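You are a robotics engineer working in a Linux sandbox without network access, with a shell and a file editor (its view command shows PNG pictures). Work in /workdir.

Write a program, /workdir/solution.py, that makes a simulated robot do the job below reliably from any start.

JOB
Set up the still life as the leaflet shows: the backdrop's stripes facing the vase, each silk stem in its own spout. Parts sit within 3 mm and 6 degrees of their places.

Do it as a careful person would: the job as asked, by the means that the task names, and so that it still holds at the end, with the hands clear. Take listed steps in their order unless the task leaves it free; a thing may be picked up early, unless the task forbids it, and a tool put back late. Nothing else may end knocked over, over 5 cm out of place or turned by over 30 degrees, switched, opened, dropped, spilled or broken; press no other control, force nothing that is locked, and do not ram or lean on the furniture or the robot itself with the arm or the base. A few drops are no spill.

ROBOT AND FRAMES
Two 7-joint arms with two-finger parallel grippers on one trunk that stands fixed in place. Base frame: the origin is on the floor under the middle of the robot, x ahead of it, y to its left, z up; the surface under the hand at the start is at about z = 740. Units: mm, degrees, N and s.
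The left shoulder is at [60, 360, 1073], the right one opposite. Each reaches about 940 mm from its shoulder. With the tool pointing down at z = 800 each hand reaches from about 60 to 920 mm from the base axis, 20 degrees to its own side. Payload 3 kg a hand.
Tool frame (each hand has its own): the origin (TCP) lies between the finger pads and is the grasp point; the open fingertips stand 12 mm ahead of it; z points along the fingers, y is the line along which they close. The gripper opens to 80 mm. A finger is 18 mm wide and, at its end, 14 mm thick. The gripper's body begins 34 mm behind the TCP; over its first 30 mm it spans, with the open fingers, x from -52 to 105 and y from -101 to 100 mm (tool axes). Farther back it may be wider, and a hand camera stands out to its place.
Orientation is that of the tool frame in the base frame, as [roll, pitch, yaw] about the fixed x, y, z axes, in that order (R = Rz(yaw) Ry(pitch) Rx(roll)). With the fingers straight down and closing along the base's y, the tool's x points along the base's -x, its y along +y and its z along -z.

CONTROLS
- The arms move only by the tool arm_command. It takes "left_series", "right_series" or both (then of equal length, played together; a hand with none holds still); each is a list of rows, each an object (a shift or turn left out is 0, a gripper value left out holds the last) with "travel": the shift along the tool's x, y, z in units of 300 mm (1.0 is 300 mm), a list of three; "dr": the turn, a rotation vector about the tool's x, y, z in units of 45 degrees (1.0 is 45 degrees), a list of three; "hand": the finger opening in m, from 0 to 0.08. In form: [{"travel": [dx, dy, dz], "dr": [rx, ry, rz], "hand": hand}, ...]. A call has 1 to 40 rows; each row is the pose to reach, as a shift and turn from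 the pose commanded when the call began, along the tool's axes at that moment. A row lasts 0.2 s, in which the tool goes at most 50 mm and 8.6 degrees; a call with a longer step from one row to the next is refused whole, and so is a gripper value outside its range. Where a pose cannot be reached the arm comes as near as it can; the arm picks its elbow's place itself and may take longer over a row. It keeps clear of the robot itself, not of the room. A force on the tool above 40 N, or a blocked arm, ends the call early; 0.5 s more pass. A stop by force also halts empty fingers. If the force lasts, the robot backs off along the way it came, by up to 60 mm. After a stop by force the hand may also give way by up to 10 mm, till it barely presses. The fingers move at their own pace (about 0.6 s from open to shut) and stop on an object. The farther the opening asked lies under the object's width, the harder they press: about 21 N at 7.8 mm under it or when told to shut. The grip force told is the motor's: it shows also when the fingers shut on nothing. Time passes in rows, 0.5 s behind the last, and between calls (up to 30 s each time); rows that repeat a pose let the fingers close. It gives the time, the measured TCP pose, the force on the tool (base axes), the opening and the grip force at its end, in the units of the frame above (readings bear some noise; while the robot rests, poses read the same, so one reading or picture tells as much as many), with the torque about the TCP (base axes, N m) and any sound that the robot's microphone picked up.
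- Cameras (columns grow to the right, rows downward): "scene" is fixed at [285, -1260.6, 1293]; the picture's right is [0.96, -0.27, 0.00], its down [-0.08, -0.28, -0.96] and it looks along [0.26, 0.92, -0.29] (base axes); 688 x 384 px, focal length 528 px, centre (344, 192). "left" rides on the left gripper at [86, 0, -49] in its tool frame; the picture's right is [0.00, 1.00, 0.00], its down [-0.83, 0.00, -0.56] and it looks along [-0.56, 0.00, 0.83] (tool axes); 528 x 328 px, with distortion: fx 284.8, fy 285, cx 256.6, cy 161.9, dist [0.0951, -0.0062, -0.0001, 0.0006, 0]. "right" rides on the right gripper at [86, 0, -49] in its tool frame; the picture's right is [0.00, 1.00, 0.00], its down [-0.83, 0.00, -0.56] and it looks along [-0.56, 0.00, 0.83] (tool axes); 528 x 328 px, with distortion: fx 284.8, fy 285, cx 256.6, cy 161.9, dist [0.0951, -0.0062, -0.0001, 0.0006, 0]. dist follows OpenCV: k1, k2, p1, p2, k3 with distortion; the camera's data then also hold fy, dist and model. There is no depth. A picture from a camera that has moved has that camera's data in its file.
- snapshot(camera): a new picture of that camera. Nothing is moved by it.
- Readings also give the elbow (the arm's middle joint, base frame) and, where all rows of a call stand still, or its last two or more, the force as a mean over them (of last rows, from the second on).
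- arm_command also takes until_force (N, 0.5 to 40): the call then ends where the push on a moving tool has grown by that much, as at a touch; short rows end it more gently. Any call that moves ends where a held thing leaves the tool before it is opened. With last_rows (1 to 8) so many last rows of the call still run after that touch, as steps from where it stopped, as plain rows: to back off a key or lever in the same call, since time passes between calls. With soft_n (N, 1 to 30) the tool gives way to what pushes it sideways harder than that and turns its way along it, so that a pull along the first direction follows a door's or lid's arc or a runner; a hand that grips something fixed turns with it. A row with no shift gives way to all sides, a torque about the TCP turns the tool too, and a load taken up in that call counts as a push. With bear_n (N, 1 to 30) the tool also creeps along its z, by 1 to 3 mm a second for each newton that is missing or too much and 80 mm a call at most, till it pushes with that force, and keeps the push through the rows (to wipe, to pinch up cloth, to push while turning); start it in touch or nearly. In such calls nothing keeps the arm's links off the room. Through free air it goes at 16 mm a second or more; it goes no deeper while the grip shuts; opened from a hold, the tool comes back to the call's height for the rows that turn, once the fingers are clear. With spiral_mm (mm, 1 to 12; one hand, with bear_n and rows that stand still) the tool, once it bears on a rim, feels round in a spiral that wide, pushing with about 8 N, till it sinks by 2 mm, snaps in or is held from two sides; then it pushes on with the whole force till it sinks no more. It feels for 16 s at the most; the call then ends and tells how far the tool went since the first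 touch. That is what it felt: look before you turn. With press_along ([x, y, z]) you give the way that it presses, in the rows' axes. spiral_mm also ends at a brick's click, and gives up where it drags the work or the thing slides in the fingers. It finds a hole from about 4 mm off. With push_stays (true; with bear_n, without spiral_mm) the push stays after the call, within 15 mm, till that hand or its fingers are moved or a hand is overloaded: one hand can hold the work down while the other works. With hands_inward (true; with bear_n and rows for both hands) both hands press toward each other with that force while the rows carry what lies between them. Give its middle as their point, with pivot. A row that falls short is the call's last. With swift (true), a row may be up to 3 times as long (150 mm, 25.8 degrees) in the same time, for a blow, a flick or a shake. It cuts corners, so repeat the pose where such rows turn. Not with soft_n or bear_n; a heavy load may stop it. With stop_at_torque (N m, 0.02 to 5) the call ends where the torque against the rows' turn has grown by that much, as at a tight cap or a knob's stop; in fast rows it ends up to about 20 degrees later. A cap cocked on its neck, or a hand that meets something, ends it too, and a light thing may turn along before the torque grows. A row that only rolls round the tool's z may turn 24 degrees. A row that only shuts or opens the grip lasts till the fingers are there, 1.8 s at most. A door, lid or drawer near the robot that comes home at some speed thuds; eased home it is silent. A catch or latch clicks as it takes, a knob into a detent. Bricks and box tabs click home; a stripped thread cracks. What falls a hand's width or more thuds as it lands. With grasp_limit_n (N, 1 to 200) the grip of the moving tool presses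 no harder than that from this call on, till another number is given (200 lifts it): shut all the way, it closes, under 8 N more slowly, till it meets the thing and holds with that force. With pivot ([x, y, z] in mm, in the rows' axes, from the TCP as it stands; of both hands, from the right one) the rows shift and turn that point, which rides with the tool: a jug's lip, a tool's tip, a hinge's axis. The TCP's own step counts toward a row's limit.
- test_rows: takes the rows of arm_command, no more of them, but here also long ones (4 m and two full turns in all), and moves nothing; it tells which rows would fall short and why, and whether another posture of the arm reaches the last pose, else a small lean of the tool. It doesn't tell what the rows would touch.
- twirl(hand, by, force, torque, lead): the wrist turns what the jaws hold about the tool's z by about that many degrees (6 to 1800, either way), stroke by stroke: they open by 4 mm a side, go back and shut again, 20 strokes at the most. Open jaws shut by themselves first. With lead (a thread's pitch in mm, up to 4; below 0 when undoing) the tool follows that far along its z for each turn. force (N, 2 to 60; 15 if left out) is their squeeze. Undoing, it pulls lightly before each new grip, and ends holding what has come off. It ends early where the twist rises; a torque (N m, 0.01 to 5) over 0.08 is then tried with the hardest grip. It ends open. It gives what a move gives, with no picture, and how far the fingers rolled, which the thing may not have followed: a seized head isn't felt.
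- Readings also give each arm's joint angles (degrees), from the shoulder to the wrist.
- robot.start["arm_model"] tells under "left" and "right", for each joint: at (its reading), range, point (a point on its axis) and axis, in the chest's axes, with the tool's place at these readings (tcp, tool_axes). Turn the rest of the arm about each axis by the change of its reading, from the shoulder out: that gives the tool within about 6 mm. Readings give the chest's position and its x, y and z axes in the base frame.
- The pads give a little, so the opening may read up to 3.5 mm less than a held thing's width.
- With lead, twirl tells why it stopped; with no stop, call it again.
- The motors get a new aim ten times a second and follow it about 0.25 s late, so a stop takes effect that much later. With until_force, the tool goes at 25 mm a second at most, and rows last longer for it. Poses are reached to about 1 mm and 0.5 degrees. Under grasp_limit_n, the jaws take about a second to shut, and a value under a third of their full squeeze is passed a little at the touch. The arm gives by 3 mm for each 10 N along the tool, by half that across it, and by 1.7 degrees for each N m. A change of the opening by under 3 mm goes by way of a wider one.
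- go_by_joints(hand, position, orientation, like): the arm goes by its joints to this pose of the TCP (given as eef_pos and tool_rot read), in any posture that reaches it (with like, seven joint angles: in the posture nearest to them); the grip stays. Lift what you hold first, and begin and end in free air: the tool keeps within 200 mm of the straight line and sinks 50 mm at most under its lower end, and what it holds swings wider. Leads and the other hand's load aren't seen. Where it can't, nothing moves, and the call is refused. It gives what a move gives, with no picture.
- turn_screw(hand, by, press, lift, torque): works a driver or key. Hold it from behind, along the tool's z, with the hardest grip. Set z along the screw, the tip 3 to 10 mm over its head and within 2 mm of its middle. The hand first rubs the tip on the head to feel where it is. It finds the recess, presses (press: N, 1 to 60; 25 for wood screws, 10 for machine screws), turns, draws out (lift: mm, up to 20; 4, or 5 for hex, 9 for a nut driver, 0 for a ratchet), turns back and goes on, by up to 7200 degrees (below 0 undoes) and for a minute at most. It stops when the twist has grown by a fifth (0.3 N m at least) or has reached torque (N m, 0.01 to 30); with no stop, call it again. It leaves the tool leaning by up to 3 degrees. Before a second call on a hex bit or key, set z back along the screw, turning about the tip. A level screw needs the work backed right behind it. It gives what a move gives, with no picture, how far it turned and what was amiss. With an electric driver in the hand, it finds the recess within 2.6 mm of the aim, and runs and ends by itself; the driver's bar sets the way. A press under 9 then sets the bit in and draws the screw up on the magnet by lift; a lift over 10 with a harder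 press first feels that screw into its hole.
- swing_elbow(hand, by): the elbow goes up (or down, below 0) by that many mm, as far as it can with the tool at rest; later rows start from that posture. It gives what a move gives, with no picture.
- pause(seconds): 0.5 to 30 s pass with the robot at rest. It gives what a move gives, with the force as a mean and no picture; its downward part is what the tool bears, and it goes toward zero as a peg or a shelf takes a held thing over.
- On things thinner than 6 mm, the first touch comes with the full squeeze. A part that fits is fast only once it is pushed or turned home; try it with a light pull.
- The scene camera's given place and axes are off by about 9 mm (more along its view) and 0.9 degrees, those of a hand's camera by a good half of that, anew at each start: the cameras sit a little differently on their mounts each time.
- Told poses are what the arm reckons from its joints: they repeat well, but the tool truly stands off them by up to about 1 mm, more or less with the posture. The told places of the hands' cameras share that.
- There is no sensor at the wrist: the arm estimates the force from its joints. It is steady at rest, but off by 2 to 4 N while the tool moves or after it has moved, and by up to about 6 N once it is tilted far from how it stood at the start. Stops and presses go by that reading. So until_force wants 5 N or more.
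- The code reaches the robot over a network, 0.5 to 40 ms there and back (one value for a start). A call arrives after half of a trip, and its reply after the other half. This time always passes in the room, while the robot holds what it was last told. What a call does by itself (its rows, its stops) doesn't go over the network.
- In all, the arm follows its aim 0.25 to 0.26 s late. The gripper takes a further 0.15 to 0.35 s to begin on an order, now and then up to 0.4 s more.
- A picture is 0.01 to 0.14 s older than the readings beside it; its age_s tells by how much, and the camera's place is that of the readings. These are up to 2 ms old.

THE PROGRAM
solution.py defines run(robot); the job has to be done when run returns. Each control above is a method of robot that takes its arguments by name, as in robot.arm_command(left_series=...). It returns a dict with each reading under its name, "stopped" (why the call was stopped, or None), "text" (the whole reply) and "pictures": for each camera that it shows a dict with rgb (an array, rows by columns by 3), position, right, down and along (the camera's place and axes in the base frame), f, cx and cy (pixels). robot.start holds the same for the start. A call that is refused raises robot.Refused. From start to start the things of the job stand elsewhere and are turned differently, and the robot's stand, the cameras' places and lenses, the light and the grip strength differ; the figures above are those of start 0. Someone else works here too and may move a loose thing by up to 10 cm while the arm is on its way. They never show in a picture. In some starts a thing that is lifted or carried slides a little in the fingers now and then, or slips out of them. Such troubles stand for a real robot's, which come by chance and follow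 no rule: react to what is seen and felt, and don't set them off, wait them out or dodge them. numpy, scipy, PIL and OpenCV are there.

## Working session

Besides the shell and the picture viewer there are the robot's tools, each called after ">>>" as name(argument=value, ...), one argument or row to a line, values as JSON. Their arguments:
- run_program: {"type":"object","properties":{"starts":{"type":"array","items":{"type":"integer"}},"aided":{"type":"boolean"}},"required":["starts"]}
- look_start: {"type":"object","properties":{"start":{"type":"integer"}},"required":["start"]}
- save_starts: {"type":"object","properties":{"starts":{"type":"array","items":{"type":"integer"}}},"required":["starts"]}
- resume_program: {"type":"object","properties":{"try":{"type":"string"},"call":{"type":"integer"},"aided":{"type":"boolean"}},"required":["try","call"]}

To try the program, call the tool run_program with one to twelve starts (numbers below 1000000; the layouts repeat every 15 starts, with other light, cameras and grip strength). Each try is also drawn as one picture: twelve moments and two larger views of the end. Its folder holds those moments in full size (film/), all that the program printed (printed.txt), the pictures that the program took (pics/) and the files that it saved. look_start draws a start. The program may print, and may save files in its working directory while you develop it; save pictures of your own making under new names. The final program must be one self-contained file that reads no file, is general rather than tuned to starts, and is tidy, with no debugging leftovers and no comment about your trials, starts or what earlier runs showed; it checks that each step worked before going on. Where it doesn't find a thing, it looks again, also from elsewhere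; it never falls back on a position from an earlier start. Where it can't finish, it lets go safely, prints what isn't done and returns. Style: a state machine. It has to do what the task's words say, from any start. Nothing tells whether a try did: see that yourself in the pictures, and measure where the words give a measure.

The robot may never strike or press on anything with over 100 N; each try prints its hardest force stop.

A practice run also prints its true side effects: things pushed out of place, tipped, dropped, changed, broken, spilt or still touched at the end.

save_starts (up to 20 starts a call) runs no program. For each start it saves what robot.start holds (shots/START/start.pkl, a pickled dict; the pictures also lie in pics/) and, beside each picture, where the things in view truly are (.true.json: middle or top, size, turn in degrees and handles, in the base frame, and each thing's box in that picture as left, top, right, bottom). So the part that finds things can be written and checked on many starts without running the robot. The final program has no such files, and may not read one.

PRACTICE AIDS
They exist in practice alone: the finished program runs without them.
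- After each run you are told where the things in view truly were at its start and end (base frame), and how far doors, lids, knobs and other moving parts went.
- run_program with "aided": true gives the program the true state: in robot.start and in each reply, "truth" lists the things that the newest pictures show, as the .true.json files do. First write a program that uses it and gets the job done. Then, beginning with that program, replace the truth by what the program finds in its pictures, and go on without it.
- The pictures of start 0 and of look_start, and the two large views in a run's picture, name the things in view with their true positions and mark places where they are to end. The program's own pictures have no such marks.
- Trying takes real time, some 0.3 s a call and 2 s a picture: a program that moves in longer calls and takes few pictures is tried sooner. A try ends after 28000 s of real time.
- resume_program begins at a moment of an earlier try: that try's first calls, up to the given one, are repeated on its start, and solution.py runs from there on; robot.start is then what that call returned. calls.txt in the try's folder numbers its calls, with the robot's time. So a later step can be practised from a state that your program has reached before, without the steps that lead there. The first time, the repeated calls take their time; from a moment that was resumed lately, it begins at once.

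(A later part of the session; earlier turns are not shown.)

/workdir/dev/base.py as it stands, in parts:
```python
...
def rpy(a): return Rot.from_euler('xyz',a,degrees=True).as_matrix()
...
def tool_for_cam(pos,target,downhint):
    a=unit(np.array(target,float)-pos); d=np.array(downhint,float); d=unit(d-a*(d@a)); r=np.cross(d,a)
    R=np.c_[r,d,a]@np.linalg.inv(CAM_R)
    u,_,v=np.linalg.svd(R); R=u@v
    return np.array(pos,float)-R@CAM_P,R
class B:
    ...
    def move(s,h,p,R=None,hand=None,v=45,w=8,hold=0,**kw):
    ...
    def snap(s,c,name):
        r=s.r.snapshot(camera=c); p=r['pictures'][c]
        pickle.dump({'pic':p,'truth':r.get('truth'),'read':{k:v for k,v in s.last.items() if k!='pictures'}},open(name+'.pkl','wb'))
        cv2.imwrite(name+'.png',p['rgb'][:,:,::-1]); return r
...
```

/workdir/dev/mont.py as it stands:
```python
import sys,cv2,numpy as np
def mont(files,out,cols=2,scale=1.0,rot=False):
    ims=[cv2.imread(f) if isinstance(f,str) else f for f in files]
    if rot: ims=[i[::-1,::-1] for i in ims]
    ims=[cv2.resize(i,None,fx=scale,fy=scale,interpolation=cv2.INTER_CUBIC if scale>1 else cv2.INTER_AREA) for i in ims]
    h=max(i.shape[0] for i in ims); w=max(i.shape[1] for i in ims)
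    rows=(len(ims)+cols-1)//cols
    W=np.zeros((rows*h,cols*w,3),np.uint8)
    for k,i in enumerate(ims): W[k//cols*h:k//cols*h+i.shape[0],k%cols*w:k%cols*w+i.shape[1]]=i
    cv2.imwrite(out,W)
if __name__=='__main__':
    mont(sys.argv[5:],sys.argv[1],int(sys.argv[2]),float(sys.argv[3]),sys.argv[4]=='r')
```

View /tmp/a.png

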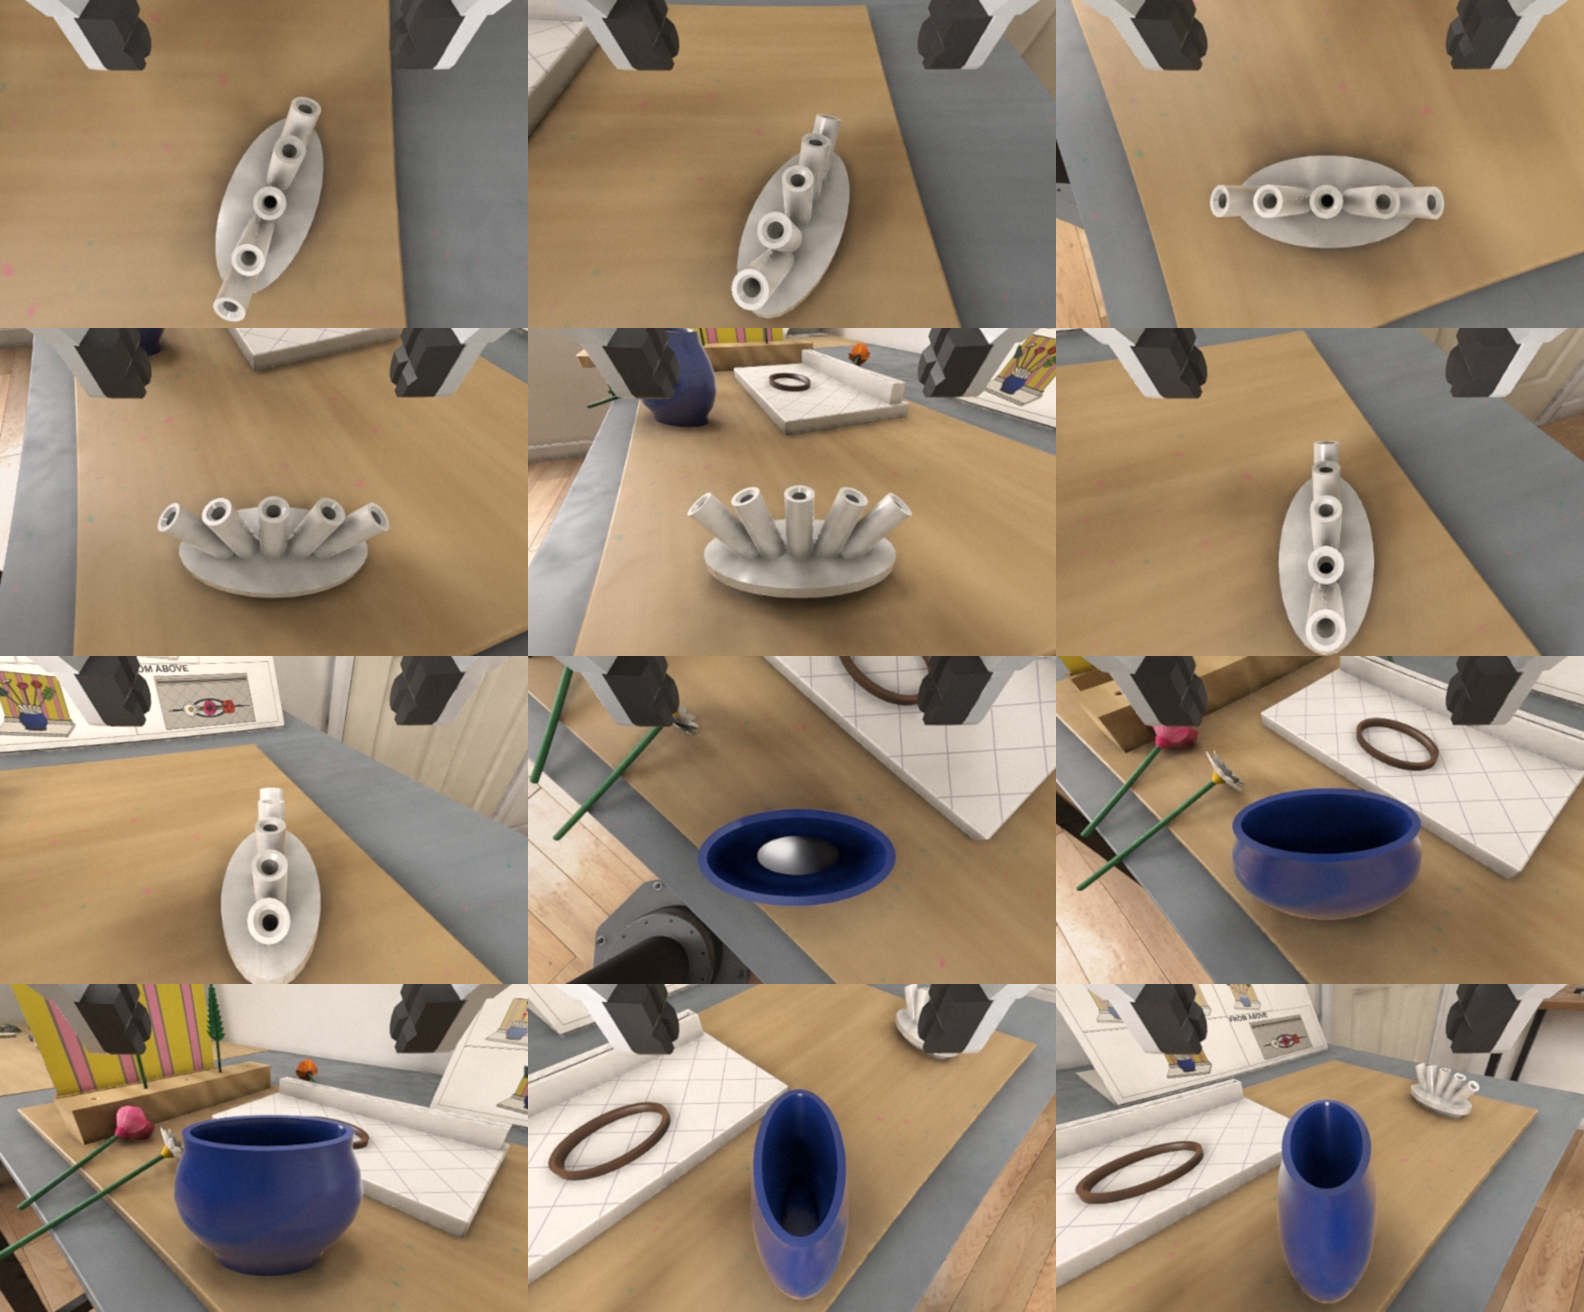

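View /tmp/b.png

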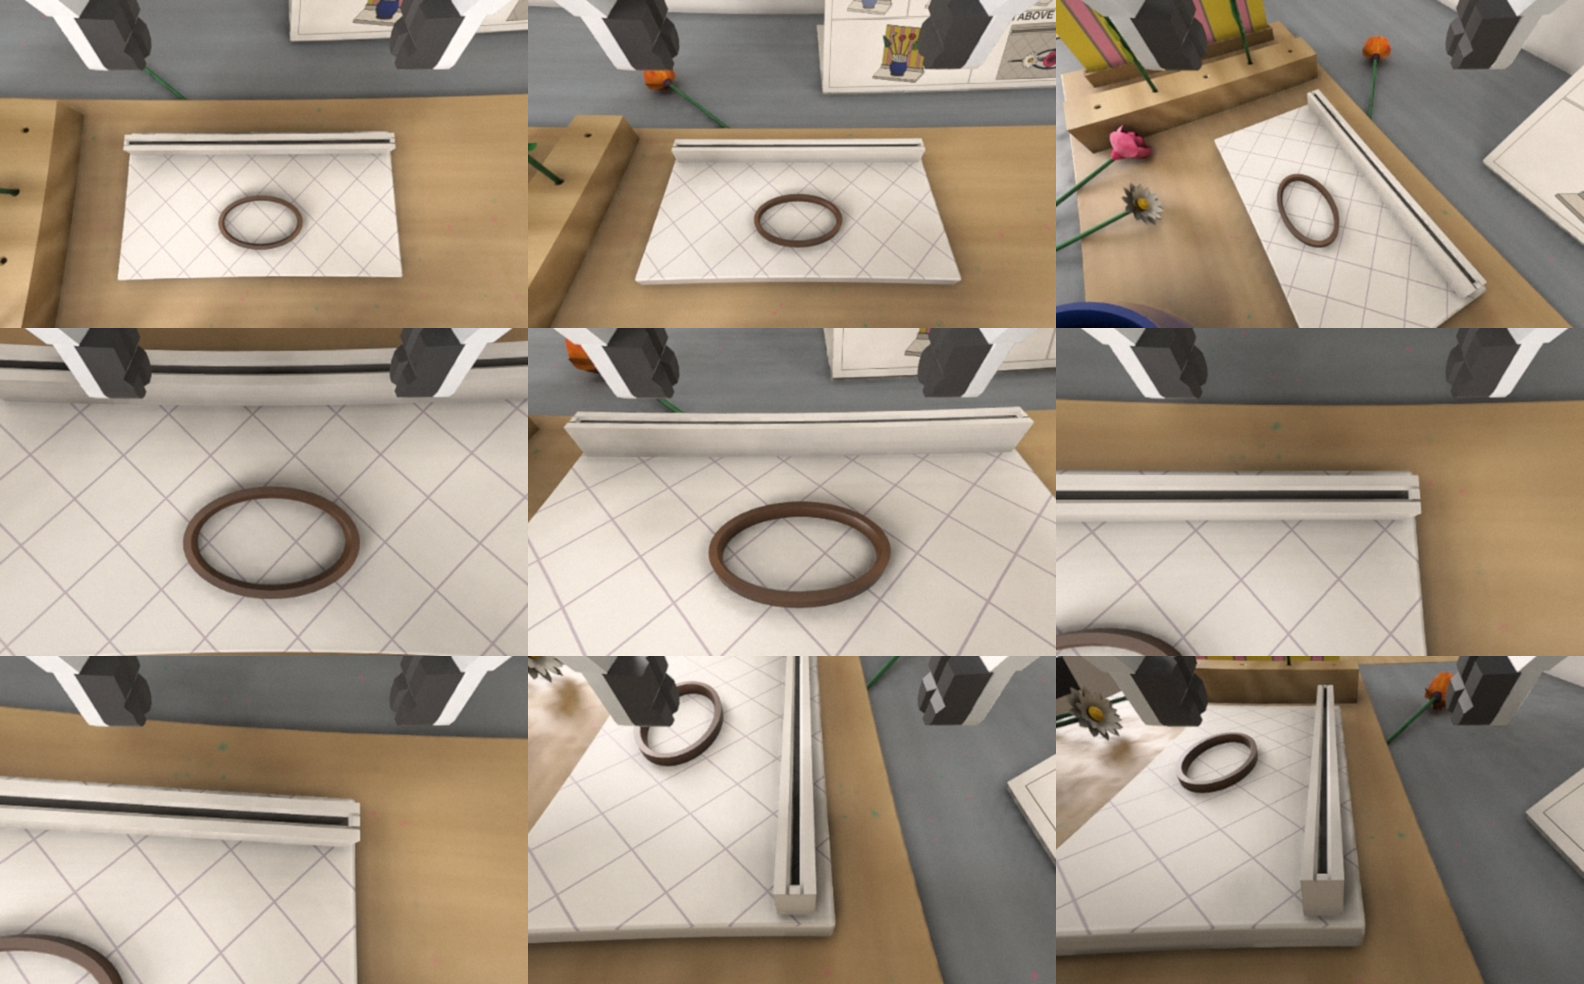

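View /tmp/c.png

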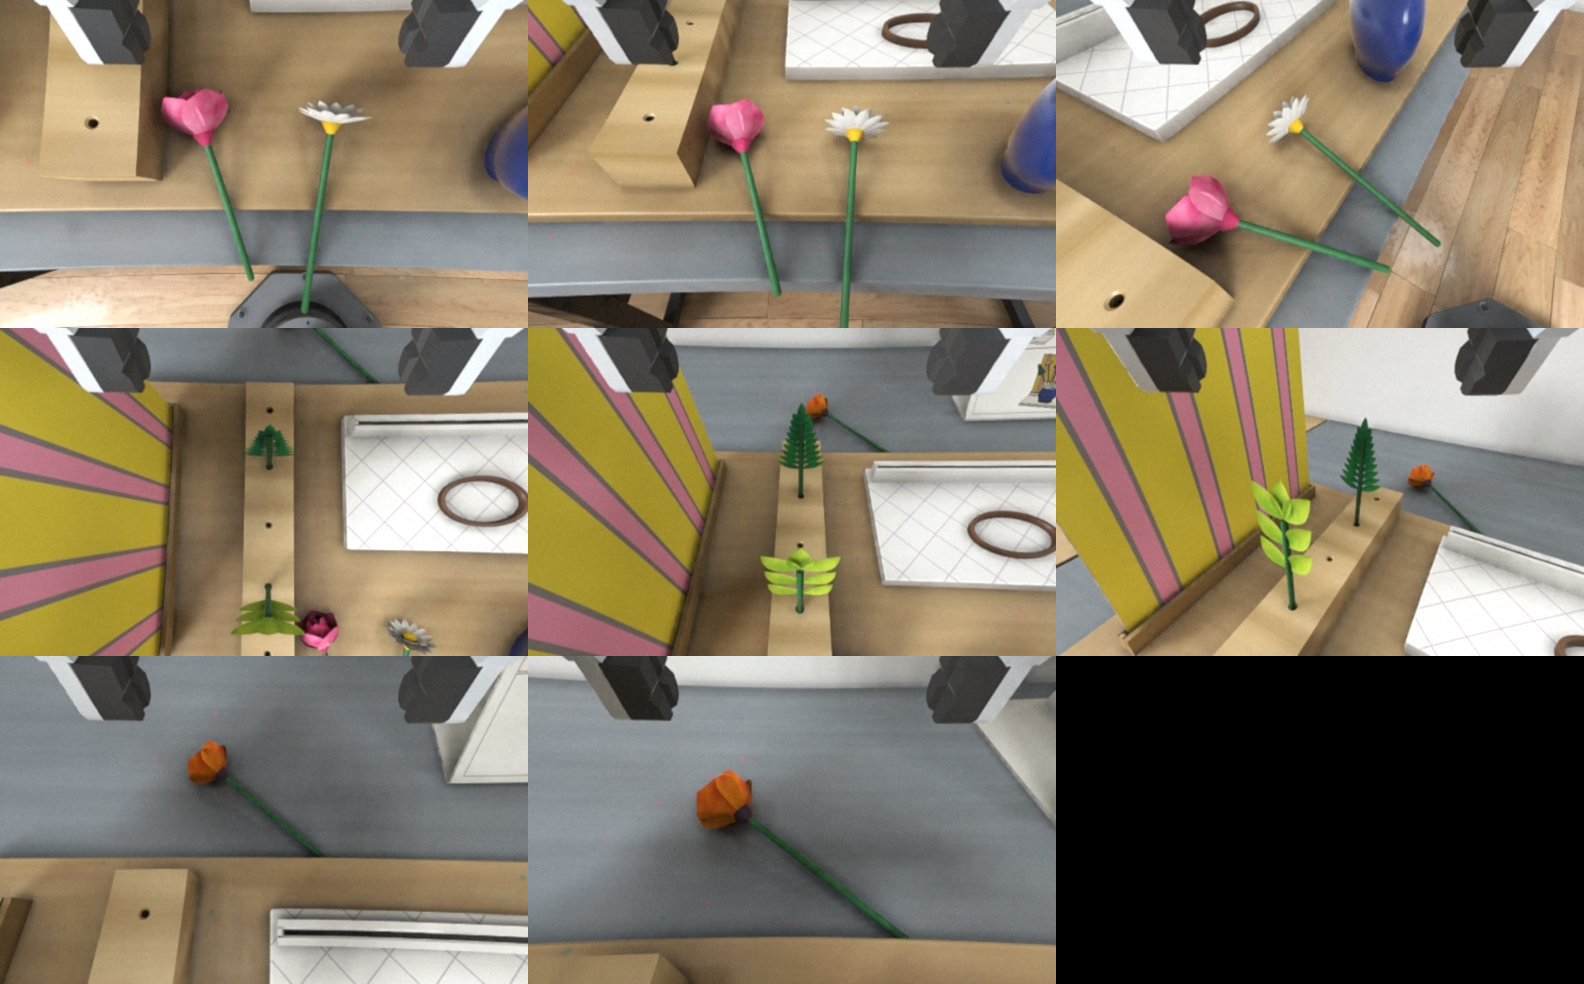

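View /workdir/runs/003_start0/film.png

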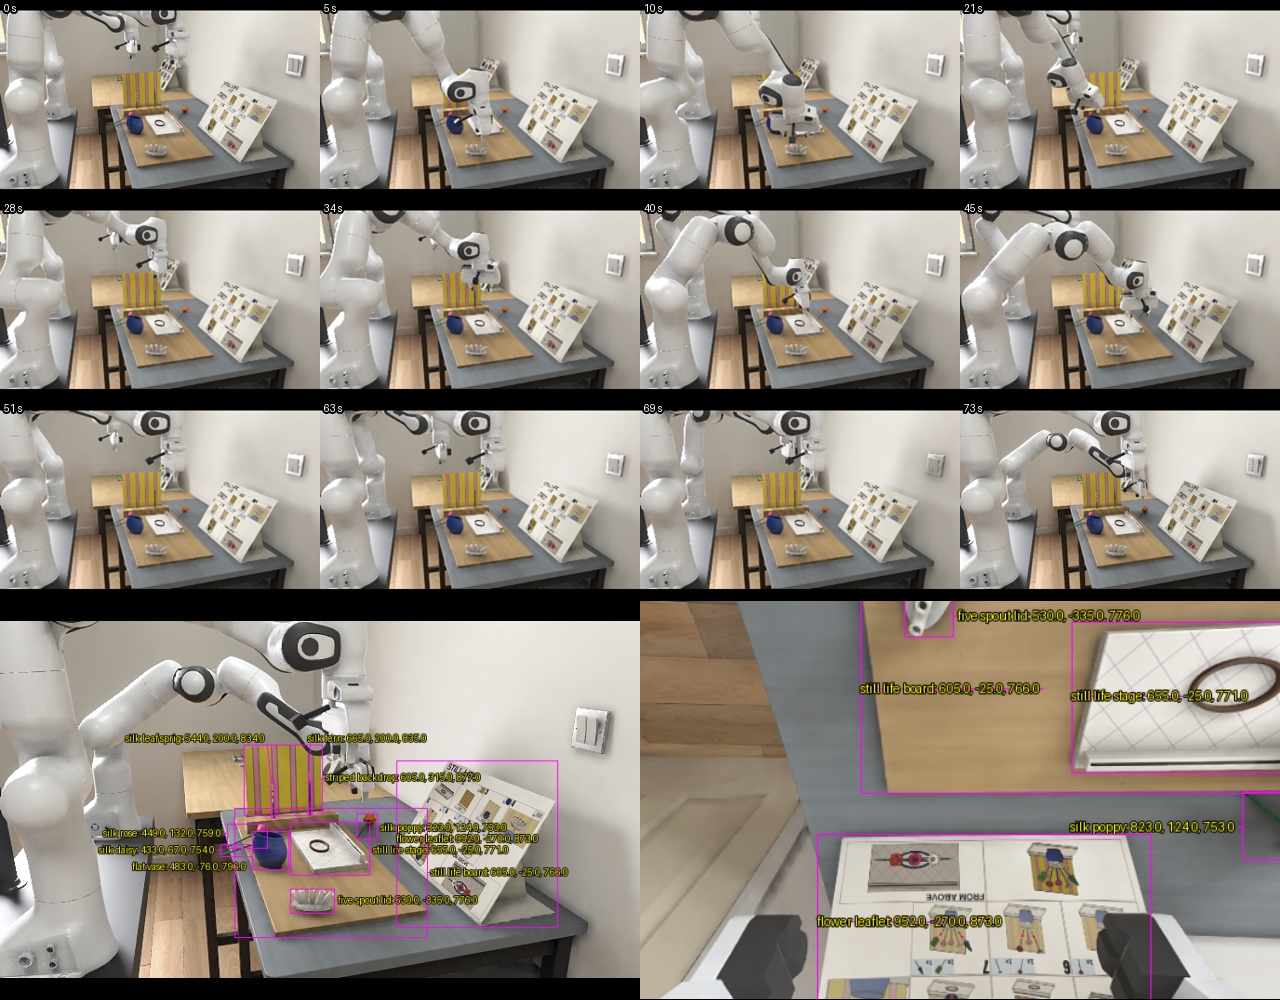

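```bash
cd /workdir
cat > dev/vis.py <<'EOF'
import numpy as np, cv2, pickle, glob
from scipy.spatial.transform import Rotation as Rot
from scipy.optimize import least_squares
from scipy.ndimage import map_coordinates, gaussian_filter
def load(f): return pickle.load(open(f,'rb'))
class V:
    def __init__(s,pic,cal=np.zeros(6)):
        s.pic=pic; s.rgb=pic['rgb']; R=np.c_[pic['right'],pic['down'],pic['along']]; u,_,v=np.linalg.svd(R); s.R0=u@v; s.p0=np.array(pic['position']); s.set(cal)
        s.f=np.array([pic['f'],pic.get('fy',pic['f'])]); s.c=np.array([pic['cx'],pic['cy']]); s.d=np.array(pic.get('dist',np.zeros(5)))
    def set(s,cal): s.p=s.p0+s.R0@cal[:3]; s.R=s.R0@Rot.from_rotvec(np.radians(cal[3:])).as_matrix()
    def proj(s,P):
        c=(np.asarray(P,float)-s.p)@s.R; x=c[...,0]/c[...,2]; y=c[...,1]/c[...,2]; r=x*x+y*y; k1,k2,p1,p2,k3=s.d
        g=1+k1*r+k2*r*r
        return np.stack([x*g+2*p1*x*y+p2*(r+2*x*x),y*g+p1*(r+2*y*y)+2*p2*x*y],-1)*s.f+s.c
    def ray(s,uv):
        K=np.array([[s.f[0],0,s.c[0]],[0,s.f[1],s.c[1]],[0,0,1]])
        n=cv2.undistortPoints(np.asarray(uv,float).reshape(-1,1,2),K,s.d).reshape(-1,2)
        d=np.c_[n,np.ones(len(n))]@s.R.T; return d/np.linalg.norm(d,axis=1)[:,None]
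    def rect(s,o,a,b,n,m,step):
        g=np.array(o,float)+np.arange(n)[None,:,None]*step*np.array(a,float)+np.arange(m)[:,None,None]*step*np.array(b,float)
        uv=s.proj(g).astype(np.float32); return cv2.remap(s.rgb,uv[...,0],uv[...,1],cv2.INTER_CUBIC)
EOF
cat > dev/ba.py <<'EOF'
from vis import *
import sys
for h,pats in (('right',['lid','vase','stage','ring','slot']),('left',['fl','rack','pop'])):
    fs=[f for p in pats for f in sorted(glob.glob(f'../runs/003_start0/{p}_*.pkl'))]
    if h=='right': fs+=sorted(glob.glob('../runs/002_start0/lf_*.pkl'))
    D=[load(f) for f in fs]; Vs=[V(d['pic']) for d in D]
    for d in D[:3]:
        R=Rot.from_euler('xyz',d['read'][h+'_tool_rot'],degrees=True).as_matrix(); v=V(d['pic'])
        print(R.T@(v.p-d['read'][h+'_eef_pos']),(R.T@v.R).round(4).T.ravel())
    sift=cv2.SIFT_create(contrastThreshold=0.01)
    F=[]
    for v in Vs:
        m=np.ones(v.rgb.shape[:2],np.uint8); m[250:]=0
        k,d=sift.detectAndCompute(cv2.cvtColor(v.rgb,cv2.COLOR_RGB2GRAY),m); F.append((np.array([x.pt for x in k]),d))
    M=[]
    for i in range(len(Vs)):
        for j in range(i):
            if np.linalg.norm(Vs[i].p-Vs[j].p)<20: continue
            ms=[a for a,b in cv2.BFMatcher().knnMatch(F[i][1],F[j][1],k=2) if a.distance<.7*b.distance]
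            if len(ms)<3: continue
            a=Vs[i].ray(F[i][0][[m.queryIdx for m in ms]])@Vs[i].R; b=Vs[j].ray(F[j][0][[m.trainIdx for m in ms]])@Vs[j].R
            M.append([i,j,a,b])
    def res(c,split=False):
        for v in Vs: v.set(c)
        out=[]
        for i,j,a,b in M:
            A=a@Vs[i].R.T; B=b@Vs[j].R.T; t=Vs[j].p-Vs[i].p; t/=np.linalg.norm(t)
            out.append(285*(np.cross(A,B)@t)/np.sqrt((np.cross(A,t)**2).sum(1)+(np.cross(B,t)**2).sum(1)))
        return out if split else np.concatenate(out)
    c=np.zeros(6)
    for th in (10,4,2):
        r=res(c,True)
        for m,x in zip(M,r): m[2]=m[2][abs(x)<th]; m[3]=m[3][abs(x)<th]
        c=least_squares(res,c,loss='cauchy',f_scale=.5).x; r=res(c); print(h,len(r),np.median(abs(r)),c.round(2))
EOF
cd dev; python3 ba.py
```

```text
[ 8.59213851e+01  8.58156071e-02 -4.91686711e+01] [ 8.000e-04  1.000e+00  2.500e-03 -8.269e-01  2.100e-03 -5.624e-01
 -5.624e-01 -1.700e-03  8.269e-01]
[ 8.58726524e+01 -5.35890485e-02 -4.88457234e+01] [ 2.000e-03  1.000e+00  1.600e-03 -8.270e-01  2.600e-03 -5.623e-01
 -5.623e-01 -2.000e-04  8.270e-01]
[ 8.59374215e+01  1.42894599e-02 -4.92818362e+01] [ 7.000e-04  1.000e+00  1.300e-03 -8.281e-01  1.300e-03 -5.606e-01
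 -5.606e-01 -7.000e-04  8.281e-01]
right 5655 0.34166317554192843 [-0.47  2.46  2.67  0.32  0.21  0.26]
right 5085 0.28953494844429967 [-0.52  2.56  2.62  0.32  0.21  0.26]
right 4866 0.2739728691770045 [-0.46  2.48  2.8   0.32  0.21  0.26]
[ 87.03554404   0.10731421 -48.58942846] [ 8.000e-04  1.000e+00  2.300e-03 -8.261e-01  2.000e-03 -5.635e-01
 -5.635e-01 -1.400e-03  8.261e-01]
[ 87.13633066  -0.20267638 -49.24813501] [ 1.500e-03  1.000e+00  1.700e-03 -8.267e-01  2.200e-03 -5.626e-01
 -5.626e-01 -5.000e-04  8.267e-01]
[ 86.40825948  -0.78374003 -49.16023236] [ 1.400e-03  1.000e+00 -2.000e-04 -8.263e-01  1.100e-03 -5.633e-01
 -5.633e-01  1.000e-03  8.263e-01]
left 121 0.694307108570859 [ 1.51  3.12 10.58  0.32 -0.54 -0.77]
left 99 0.5090324974154479 [ 1.52  3.16 10.65  0.32 -0.54 -0.78]
left 87 0.3408675313412552 [ 1.57  3.1  10.54  0.3  -0.55 -0.78]
```

```bash
cd /workdir/dev; cat > t1.py <<'EOF'
from vis import *
cal=np.array([-0.46,2.48,2.8,0.32,0.21,0.26])
L=lambda n:V(load(f'../runs/003_start0/{n}.pkl')['pic'],cal)
def grid(im,step,s=10):
    im=im.copy(); n=int(s/step)
    for k in range(0,im.shape[1],n): im[:(12 if k//n%5==0 else 6),k]=(255,0,0)
    for k in range(0,im.shape[0],n): im[k,:(12 if k//n%5==0 else 6)]=(255,0,0)
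    return im
a=grid(L('stage_0').rect([755,125,766],[0,-1,0],[-1,0,0],1200,800,.25),.25)
cv2.imwrite('/tmp/a.png',a[:,:,::-1])
# triangulate helper
EOF
python3 t1.py
```

```text
(no output)
```

View /tmp/a.png

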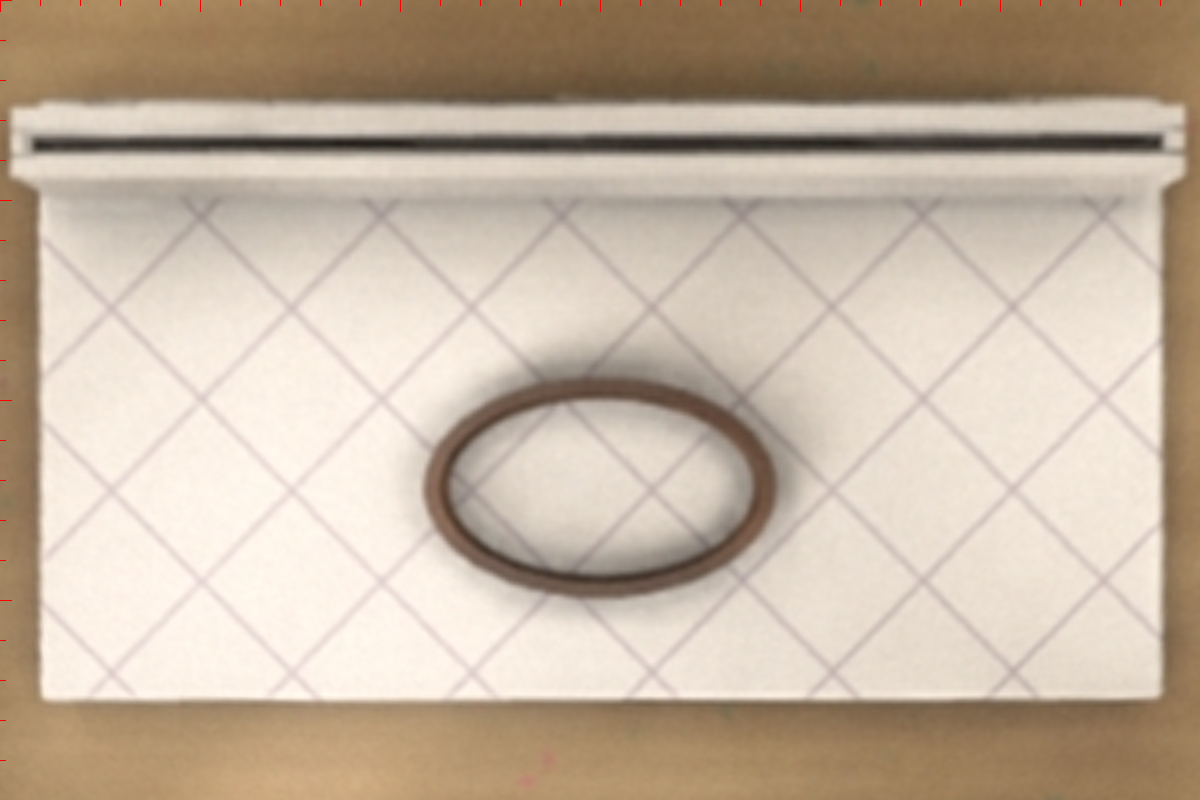

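```bash
cd /workdir/dev; cat > kin.py <<'EOF'
import numpy as np
from scipy.spatial.transform import Rotation as Rot

def turn(axis, deg):
    """Rotation matrices about one axis, for any array of angles."""
    x, y, z = axis
    k = np.array([[0, -z, y], [z, 0, -x], [-y, x, 0.0]])
    a = np.radians(deg)[..., None, None] if np.ndim(deg) else np.radians(deg)
    return np.eye(3) + np.sin(a) * k + (1 - np.cos(a)) * (k @ k)

def angle_about(axis, a, b):
    a = a - (a @ axis)[..., None] * axis
    b = b - (b @ axis)[..., None] * axis
    return np.degrees(np.arctan2(np.cross(a, b) @ axis, (a * b).sum(-1)))

def two_turns(w1, w2, a, b):
    """Both pairs of angles with turn(w1, t1) turn(w2, t2) a = b, for square axes."""
    u, v = b @ w1, a @ w2 + 0 * b[..., 0]
    rest = (b * b).sum(-1) - u * u - v * v
    side = np.sqrt(np.where(rest >= 0, rest, np.nan))
    for sign in (1, -1):
        mid = u[..., None] * w1 + v[..., None] * w2 + sign * side[..., None] * np.cross(w1, w2)
        yield angle_about(w1, mid, b), angle_about(w2, a + 0 * mid, mid)

class Chain:
    def __init__(self, model, chest_p, chest_R):
        self.limits = np.array(model['range'])
        self.axis = np.array(model['axis']) @ chest_R.T
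        self.axis /= np.linalg.norm(self.axis, axis=1)[:, None]
        self.point = np.array(model['point']) @ chest_R.T + chest_p
        self.tcp = chest_R @ model['tcp'] + chest_p
        self.tool = Rot.from_matrix(chest_R @ np.array(model['tool_axes']).T).as_matrix()
        R, t = self.links(-np.array(model['at']))
        self.axis = np.einsum('kij,kj->ki', R, self.axis)
        self.point = np.einsum('kij,kj->ki', R, self.point) + t
        self.tcp, self.tool = R[6] @ self.tcp + t[6], R[6] @ self.tool

    def links(self, q):
        q = np.asarray(q, float)
        R, t = np.eye(3), np.zeros(3)
        Rs, ts = [], []
        for k in range(7):
            S = turn(self.axis[k], q[..., k])
            t = t + (R @ (self.point[k] - S @ self.point[k])[..., None])[..., 0]
            R = R @ S
            Rs.append(R); ts.append(t)
        return np.stack(Rs, -3), np.stack(ts, -2)

    def pose(self, q):
        R, t = self.links(q)
        return R[..., 6, :, :] @ self.tcp + t[..., 6, :], R[..., 6, :, :] @ self.tool

    def postures(self, p, R, margin=6, step=3, last=None):
        w, c = self.axis, self.point
        q7 = np.arange(self.limits[6, 0] + margin, self.limits[6, 1] - margin, step) if last is None else np.asarray(last, float)
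        R7 = R @ self.tool.T
        R6 = R7 @ turn(w[6], -q7)
        wrist = p + R7 @ (c[6] - self.tcp) + R6 @ (c[4] - c[6])
        a, b = c[4] - c[3], c[0] - c[3]
        cos = (a @ a + b @ b - ((wrist - c[0]) ** 2).sum(1)) / (2 * np.linalg.norm(a) * np.linalg.norm(b))
        q4 = (angle_about(w[3], a, b) - np.degrees(np.arccos(np.where(abs(cos) < 1, cos, np.nan)))) % 360
        R4 = turn(w[3], q4)
        seen4 = np.einsum('kji,j->ki', R4, b) - a
        seen6 = np.einsum('kji,kj->ki', R6, c[0] - wrist)
        found = []
        for q5, q6 in two_turns(w[4], w[5], seen6, seen4):
            R3 = R6 @ turn(w[5], -q6) @ turn(w[4], -q5) @ R4.transpose(0, 2, 1)
            for q1, q2 in two_turns(w[0], w[1], w[2], R3 @ w[2]):
                rest = turn(w[1], -q2) @ turn(w[0], -q1) @ R3
                found.append(np.c_[q1, q2, angle_about(w[2], w[1] + 0 * wrist, rest @ w[1]), q4, q5, q6, q7])
        q = np.concatenate(found)
        q = q[np.isfinite(q).all(1)]
        return q[((q > self.limits[:, 0] + margin) & (q < self.limits[:, 1] - margin)).all(1)]

if __name__=='__main__':
    import pickle,time
    np.set_printoptions(suppress=True,precision=2,linewidth=150)
    d=pickle.load(open('../shots/0/start.pkl','rb'))
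    for h in ('left','right'):
        c=Chain(d['arm_model'][h],np.array(d['chest position']),np.array(d['chest axes']).T)
        print(c.axis,c.point,c.tcp,c.tool,sep='\n')
        q=np.array(d[h+'_joint angles']); p,R=c.pose(q); print(p,d[h+'_eef_pos'])
        t=time.time(); Q=c.postures(p,R); print(time.time()-t,len(Q),Q[np.argmin(abs(Q-q).sum(1))],q, abs(c.pose(Q)[0]-p).max())
    R=np.array([[0,0,-1],[0,1,0],[1,0,0.]]).T@turn([0,1,0],20)
    print(R)
    print(c.postures(np.array([633,-25,930.]),R,step=8))
EOF
python3 kin.py
```

```text
[[ 0.  0. -1.]
 [ 0.  1.  0.]
 [ 0.  0. -1.]
 [ 0.  1. -0.]
 [ 0. -0. -1.]
 [ 0.  1.  0.]
 [ 0.  0. -1.]]
[[  59.8   359.8  1073.1 ]
 [  59.8   359.8  1073.1 ]
 [  59.8   359.76 1389.07]
 [ 142.24  359.82 1389.12]
 [  59.69  359.85 1773.1 ]
 [  59.69  359.85 1773.1 ]
 [ -28.39  359.78 1880.15]]
[ -28.34  359.78 1980.15]
[[ 1.  0. -0.]
 [-0.  1. -0.]
 [ 0.  0.  1.]]
[ 539.06  284.49 1107.54] [538.9, 284.5, 1107.1]
0.0017435550689697266 66 [ -2.78 -12.51  10.99 126.89   2.56  65.35   7.  ] [  5.1 -12.3   3.6 126.9   0.8  65.3   8.4] 0.08913459588598016
[[ 0.  0.  1.]
 [ 0.  1. -0.]
 [ 0.  0.  1.]
 [-0.  1.  0.]
 [-0. -0.  1.]
 [ 0.  1. -0.]
 [-0.  0.  1.]]
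[[  59.8  -360.2  1073.1 ]
 [  59.8  -360.2  1073.1 ]
 [  59.79 -360.21 1389.11]
 [ 142.27 -360.18 1389.1 ]
 [  59.74 -360.15 1773.1 ]
 [  59.74 -360.15 1773.1 ]
 [ -28.25 -360.18 1880.13]]
[ -28.3  -360.19 1980.13]
[[ 1.  0. -0.]
 [-0.  1.  0.]
 [ 0. -0.  1.]]
[ 650.95 -223.3  1139.  ] [650.9, -223.4, 1138.8]
0.0015387535095214844 52 [11.92  8.17  1.21 98.1  -0.21 73.6  13.  ] [ 8.2  8.2  5.2 98.1 -0.8 73.6 13.4] 0.05814332602437844
[[-0.34  0.    0.94]
 [ 0.    1.    0.  ]
 [-0.94  0.   -0.34]]
[[ -98.99  -35.29  130.24  116.1  -122.47   25.05 -195.  ]
 [ -90.66  -43.52  119.81  114.23 -122.77   17.72 -187.  ]
 [ -86.38  -50.57  113.77  112.37 -124.67   11.98 -179.  ]
 [ -84.07  -56.16  110.11  110.56 -127.91    7.68 -171.  ]
 [ -82.75  -60.5   107.88  108.83 -132.18    4.52 -163.  ]
 [ -81.95  -63.88  106.55  107.22 -137.2     2.21 -155.  ]
 [ -81.44  -66.54  105.85  105.75 -142.76    0.52 -147.  ]
 [ -81.08  -68.7   105.59  104.46 -148.7    -0.72 -139.  ]
 [ -80.79  -70.49  105.64  103.37 -154.92   -1.62 -131.  ]
 [ -77.36  -80.86  109.04  103.72  152.68   -1.35  -67.  ]
 [ -76.51  -82.59  108.98  104.88  146.55   -0.34  -59.  ]
 [ -75.49  -84.71  108.63  106.24  140.73    1.04  -51.  ]
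 [ -74.28  -87.39  107.91  107.76  135.34    2.93  -43.  ]
 [ -72.84  -90.87  106.74  109.42  130.55    5.5   -35.  ]
 [ 145.16  -72.15 -102.74  126.74 -154.26   81.8   109.  ]
 [  81.01   35.29  -49.76  116.1  -122.47   25.05 -195.  ]
 [  89.34   43.51  -60.19  114.23 -122.77   17.72 -187.  ]
 [  93.62   50.56  -66.23  112.37 -124.67   11.98 -179.  ]
 [  95.93   56.16  -69.89  110.56 -127.91    7.68 -171.  ]
 [  97.25   60.49  -72.12  108.83 -132.18    4.52 -163.  ]
 [  98.05   63.87  -73.45  107.22 -137.2     2.21 -155.  ]
 [  98.56   66.53  -74.15  105.75 -142.76    0.52 -147.  ]
 [  98.92   68.69  -74.41  104.46 -148.7    -0.72 -139.  ]
 [  99.21   70.48  -74.36  103.37 -154.92   -1.62 -131.  ]
 [ 102.64   80.86  -70.96  103.72  152.68   -1.35  -67.  ]
 [ 103.49   82.59  -71.02  104.88  146.55   -0.34  -59.  ]
 [ 104.51   84.7   -71.37  106.24  140.73    1.04  -51.  ]
 [ 105.72   87.38  -72.09  107.76  135.34    2.93  -43.  ]
 [ 107.16   90.86  -73.26  109.42  130.55    5.5   -35.  ]
 [ -34.84   72.14   77.26  126.74 -154.26   81.8   109.  ]
 [ -84.81  -64.2   121.59  124.9    36.39  -25.96   37.  ]
 [ -83.05  -66.46  118.54  126.08   30.05  -24.82   45.  ]
 [ -81.63  -68.57  115.7   127.05   23.39  -24.     53.  ]
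 [ -80.47  -70.59  113.    127.78   16.5   -23.44   61.  ]
 [ -79.51  -72.58  110.4   128.26    9.45  -23.1    69.  ]
 [ -78.74  -74.58  107.88  128.48    2.32  -22.95   77.  ]
 [ -78.13  -76.6   105.42  128.43   -4.83  -22.99   85.  ]
 [ -77.65  -78.69  103.02  128.12  -11.93  -23.2    93.  ]
 [ -77.31  -80.89  100.66  127.55  -18.93  -23.62  101.  ]
 [ -77.1   -83.24   98.34  126.74  -25.75  -24.26  109.  ]
 [  95.19   64.19  -58.41  124.9    36.39  -25.96   37.  ]
 [  96.95   66.45  -61.46  126.08   30.05  -24.82   45.  ]
 [  98.37   68.56  -64.3   127.05   23.39  -24.     53.  ]
 [  99.53   70.59  -67.    127.78   16.5   -23.44   61.  ]
 [ 100.49   72.58  -69.6   128.26    9.45  -23.1    69.  ]
 [ 101.26   74.57  -72.12  128.48    2.32  -22.95   77.  ]
 [ 101.87   76.59  -74.58  128.43   -4.83  -22.99   85.  ]
 [ 102.35   78.68  -76.98  128.12  -11.93  -23.2    93.  ]
 [ 102.69   80.88  -79.34  127.55  -18.93  -23.62  101.  ]
 [ 102.9    83.23  -81.66  126.74  -25.75  -24.26  109.  ]]
```

```bash
cd /workdir; sed '/^if __name__/,$d' dev/kin.py > /tmp/kin.py; cat /tmp/kin.py dev/base.py > solution.py; cat >> solution.py <<'EOF'
def run(robot):
    np.set_printoptions(suppress=True,precision=2,linewidth=150)
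    b=B(robot); d=robot.start
    C={h:Chain(d['arm_model'][h],np.array(d['chest position']),np.array(d['chest axes']).T) for h in ('left','right')}
    def rep(h,tag): print(tag,b.last['time'],b.last[h+'_eef_pos'],b.last[h+'_tool_rot'],b.last[h+'_joint angles'],b.last[h+'_contact_force'],b.last['stopped'])
    def gj(h,p,R,settle=1):
        q0=np.array(b.last[h+'_joint angles']); Q=C[h].postures(np.array(p,float),R)
        if len(Q)==0: print('no ik',p); return False
        q=Q[np.argmin((((Q-q0)*[2,2,2,1,1,1,.5])**2).sum(1))]
        e=Rot.from_matrix(R).as_euler('xyz',degrees=True)
        print('gj',h,np.array(p),e,q)
        try: b.last=robot.go_by_joints(hand=h,position=list(map(float,p)),orientation=list(map(float,e)),like=list(map(float,q)))
        except robot.Refused as ex: print('refused',ex); return False
        rep(h,' got')
        for k in range(settle): b.last=robot.pause(seconds=.5); rep(h,' pause')
        return True
    def look(h,pos,t,dn,name):
        p,R=tool_for_cam(np.array(pos,float),t,dn)
        if gj(h,p,R): b.snap(h,name)
    def orbit(h,name,c,dist,views):
        c=np.array(c,float)
        for k,(az,el) in enumerate(views):
            a=np.radians(az); e=np.radians(el)
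            d=np.array([np.cos(a)*np.cos(e),np.sin(a)*np.cos(e),-np.sin(e)])
            dn=np.array([np.cos(a)*np.sin(e),np.sin(a)*np.sin(e),np.cos(e)])
            look(h,c-d*dist,c+dn*dist*.12,dn,f'{name}_{k}')
    gj('left',[450,450,1150],rpy([180,0,180]),4); print(b.last['text'])
    orbit('right','sr',[655,-25,770],270,[(0,80),(0,55),(60,60),(90,65),(-50,60),(130,60)])
    gj('right',[550,-400,1150],rpy([180,0,180]))
    orbit('left','sl',[655,-25,770],290,[(0,80),(0,55),(-40,60),(-90,70),(50,60)])
    gj('left',[560,130,1150],rpy([180,0,180]))
    for k,yaw in enumerate((180,135,90,45)):
        gj('left',[560,130,1150],rpy([180,0,yaw]))
        look('right',[560,-200,1200],[560,130,1220],[0,0,1],f'hand_{k}')
    gj('left',[560,60,1200],rpy([180,0,180]))
    look('right',[560,-150,1180],[560,60,1230],[0,0,1],f'hand_4')
    gj('left',[560,60,1200],rpy([180,0,90]))
    b.move('left',[560,60,1200],hand=10,hold=5)
    b.snap('right','hand_5'); b.snap('left','hand_6')
    b.move('left',[500,300,1150],rpy([180,0,180]))
    for k in range(4): b.last=robot.pause(seconds=.5); rep('left',' pause')
    for k in range(4):
        b.last=robot.arm_command(left_series=[{'travel':[0,0,1/300]}]); rep('left','step')
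    b.last=robot.arm_command(left_series=[{'travel':[0,0,0]}]); rep('left','zero')
EOF
```

```text
(no output)
```

>>> run_program(
  starts=[0],
)

```text
start 0: the program ran to its end; ended at 98 s after 82 calls; force stops 0; side effects: none; picture: runs/004_start0/film.png
truly, at the start (base frame, mm): striped backdrop middle [605.0, 315.0, 877.0], turned 0.0 degrees; flat vase middle [483.0, -76.0, 796.0], turned 133.0 degrees; five spout lid middle [530.0, -335.0, 776.0], turned -21.0 degrees; silk fern middle [665.0, 200.0, 835.0], turned -90.0 degrees; silk daisy middle [433.0, 67.0, 754.0], turned 86.0 degrees; silk rose middle [449.0, 132.0, 759.0], turned 4.0 degrees; silk poppy middle [823.0, 124.0, 753.0], turned 149.0 degrees; silk leaf sprig middle [544.0, 200.0, 834.0], turned -90.0 degrees; still life stage middle [655.0, -25.0, 771.0], turned -90.0 degrees; flower leaflet middle [952.0, -270.0, 873.0], turned -89.0 degrees
truly, at the end (base frame, mm): striped backdrop middle [605.0, 315.0, 877.0], turned 0.0 degrees; flat vase middle [483.0, -76.0, 796.0], turned 133.0 degrees; five spout lid middle [530.0, -335.0, 776.0], turned -21.0 degrees; silk fern middle [665.0, 200.0, 835.0], turned -90.0 degrees; silk daisy middle [433.0, 67.0, 754.0], turned 86.0 degrees; silk rose middle [449.0, 132.0, 759.0], turned 4.0 degrees; silk poppy middle [823.0, 124.0, 753.0], turned 149.0 degrees; silk leaf sprig middle [544.0, 200.0, 834.0], turned -90.0 degrees
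-90.0] [32.1, -10.3, -19.7, 116.6, 59.1, 70.0, -98.1] [1.8, 0.8, 0.7] None
gj left [ 560   60 1200] [180.   0. 180.] [29.38  3.79  1.61 94.84 -0.11 81.38 31.  ]
 got 77.8 [559.5, 60.1, 1199.6] [180.0, 0.1, 179.9] [32.9, 3.6, -2.0, 95.1, 0.1, 81.1, 30.8] [-2.2, 0.7, 0.9] None
 pause 78.8 [559.5, 60.1, 1199.7] [-179.9, 0.1, 179.8] [32.9, 3.6, -2.0, 95.1, 0.1, 81.1, 30.7] [-2.1, 0.7, 0.8] None
gj right [ 560.    -73.53 1242.84] [-180.     69.09  -90.  ] [  52.73   -9.8   -35.93  118.82   69.6    65.39 -104.  ]
 got 80.1 [559.9, -73.4, 1242.6] [179.8, 69.0, -90.0] [50.8, -9.5, -34.3, 118.7, 69.8, 66.0, -104.1] [1.9, 0.5, -0.3] None
 pause 81.1 [560.2, -73.9, 1242.7] [179.8, 69.0, -90.0] [50.7, -9.5, -34.2, 118.7, 69.7, 66.0, -104.0] [1.8, 0.3, -0.7] None
gj left [ 560   60 1200] [180.   0.  90.] [ 29.55   3.78   1.43  94.84  -0.1   81.38 -59.  ]
 got 83.9 [560.0, 60.2, 1199.7] [-179.8, -0.1, 89.9] [29.7, 3.9, 1.3, 94.6, 0.0, 81.7, -59.1] [0.2, 0.3, 0.8] None
 pause 85.0 [560.0, 60.1, 1199.7] [-179.8, -0.1, 90.0] [29.7, 3.9, 1.2, 94.6, 0.0, 81.7, -59.0] [-0.1, 0.6, 0.3] None
move left [ 560.   60. 1200.] got [ 560.1   60.5 1200.7] err [0.1 0.5 0.7] 0.1 None [29.7, 3.9, 1.3, 94.5, 0.0, 81.8, -59.0] F [-0.3, -1.1, 1.7] op 9.8 t 87.5 []
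move left [ 500.  300. 1150.] got [ 500.6  299.2 1149.1] err [ 0.6 -0.8 -0.9] 0.22 None [13.3, -20.8, -4.8, 129.0, -1.7, 71.6, 9.3] F [0.8, -1.8, 1.8] op 9.8 t 90.4 []
 pause 91.5 [500.5, 299.3, 1149.4] [-179.9, 0.2, 179.8] [13.3, -20.8, -4.8, 128.9, -1.8, 71.6, 9.1] [0.3, 0.6, 1.0] None
 pause 92.5 [500.6, 299.3, 1149.4] [-179.9, 0.2, 179.8] [13.3, -20.8, -4.8, 128.9, -1.8, 71.6, 9.1] [0.6, 0.6, 1.2] None
 pause 93.5 [500.5, 299.3, 1149.4] [-179.9, 0.2, 179.8] [13.3, -20.8, -4.8, 128.9, -1.8, 71.6, 9.1] [0.5, 0.2, 1.2] None
 pause 94.5 [500.6, 299.3, 1149.4] [-179.9, 0.2, 179.8] [13.3, -20.8, -4.8, 128.9, -1.8, 71.6, 9.1] [0.3, 0.6, 0.8] None
step 95.2 [500.6, 299.4, 1148.2] [-179.9, 0.1, 179.8] [13.3, -20.7, -4.8, 129.0, -1.8, 71.5, 9.1] [1.8, 1.6, 0.2] None
step 95.9 [500.6, 299.4, 1147.2] [-179.9, 0.1, 179.8] [13.3, -20.7, -4.8, 129.2, -1.8, 71.3, 9.1] [1.4, 0.2, -0.9] None
step 96.6 [500.6, 299.2, 1146.1] [-179.9, 0.1, 179.8] [13.3, -20.7, -4.8, 129.3, -1.8, 71.2, 9.1] [0.6, -1.1, -0.4] None
step 97.3 [500.4, 299.5, 1145.1] [-179.9, 0.1, 179.8] [13.3, -20.7, -4.8, 129.4, -1.8, 71.0, 9.1] [2.0, -0.5, 0.9] None
zero 98.1 [500.4, 299.5, 1145.1] [-179.9, 0.1, 179.8] [13.3, -20.7, -4.8, 129.4, -1.8, 71.0, 9.1] [1.6, 0.2, 1.0] None
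```

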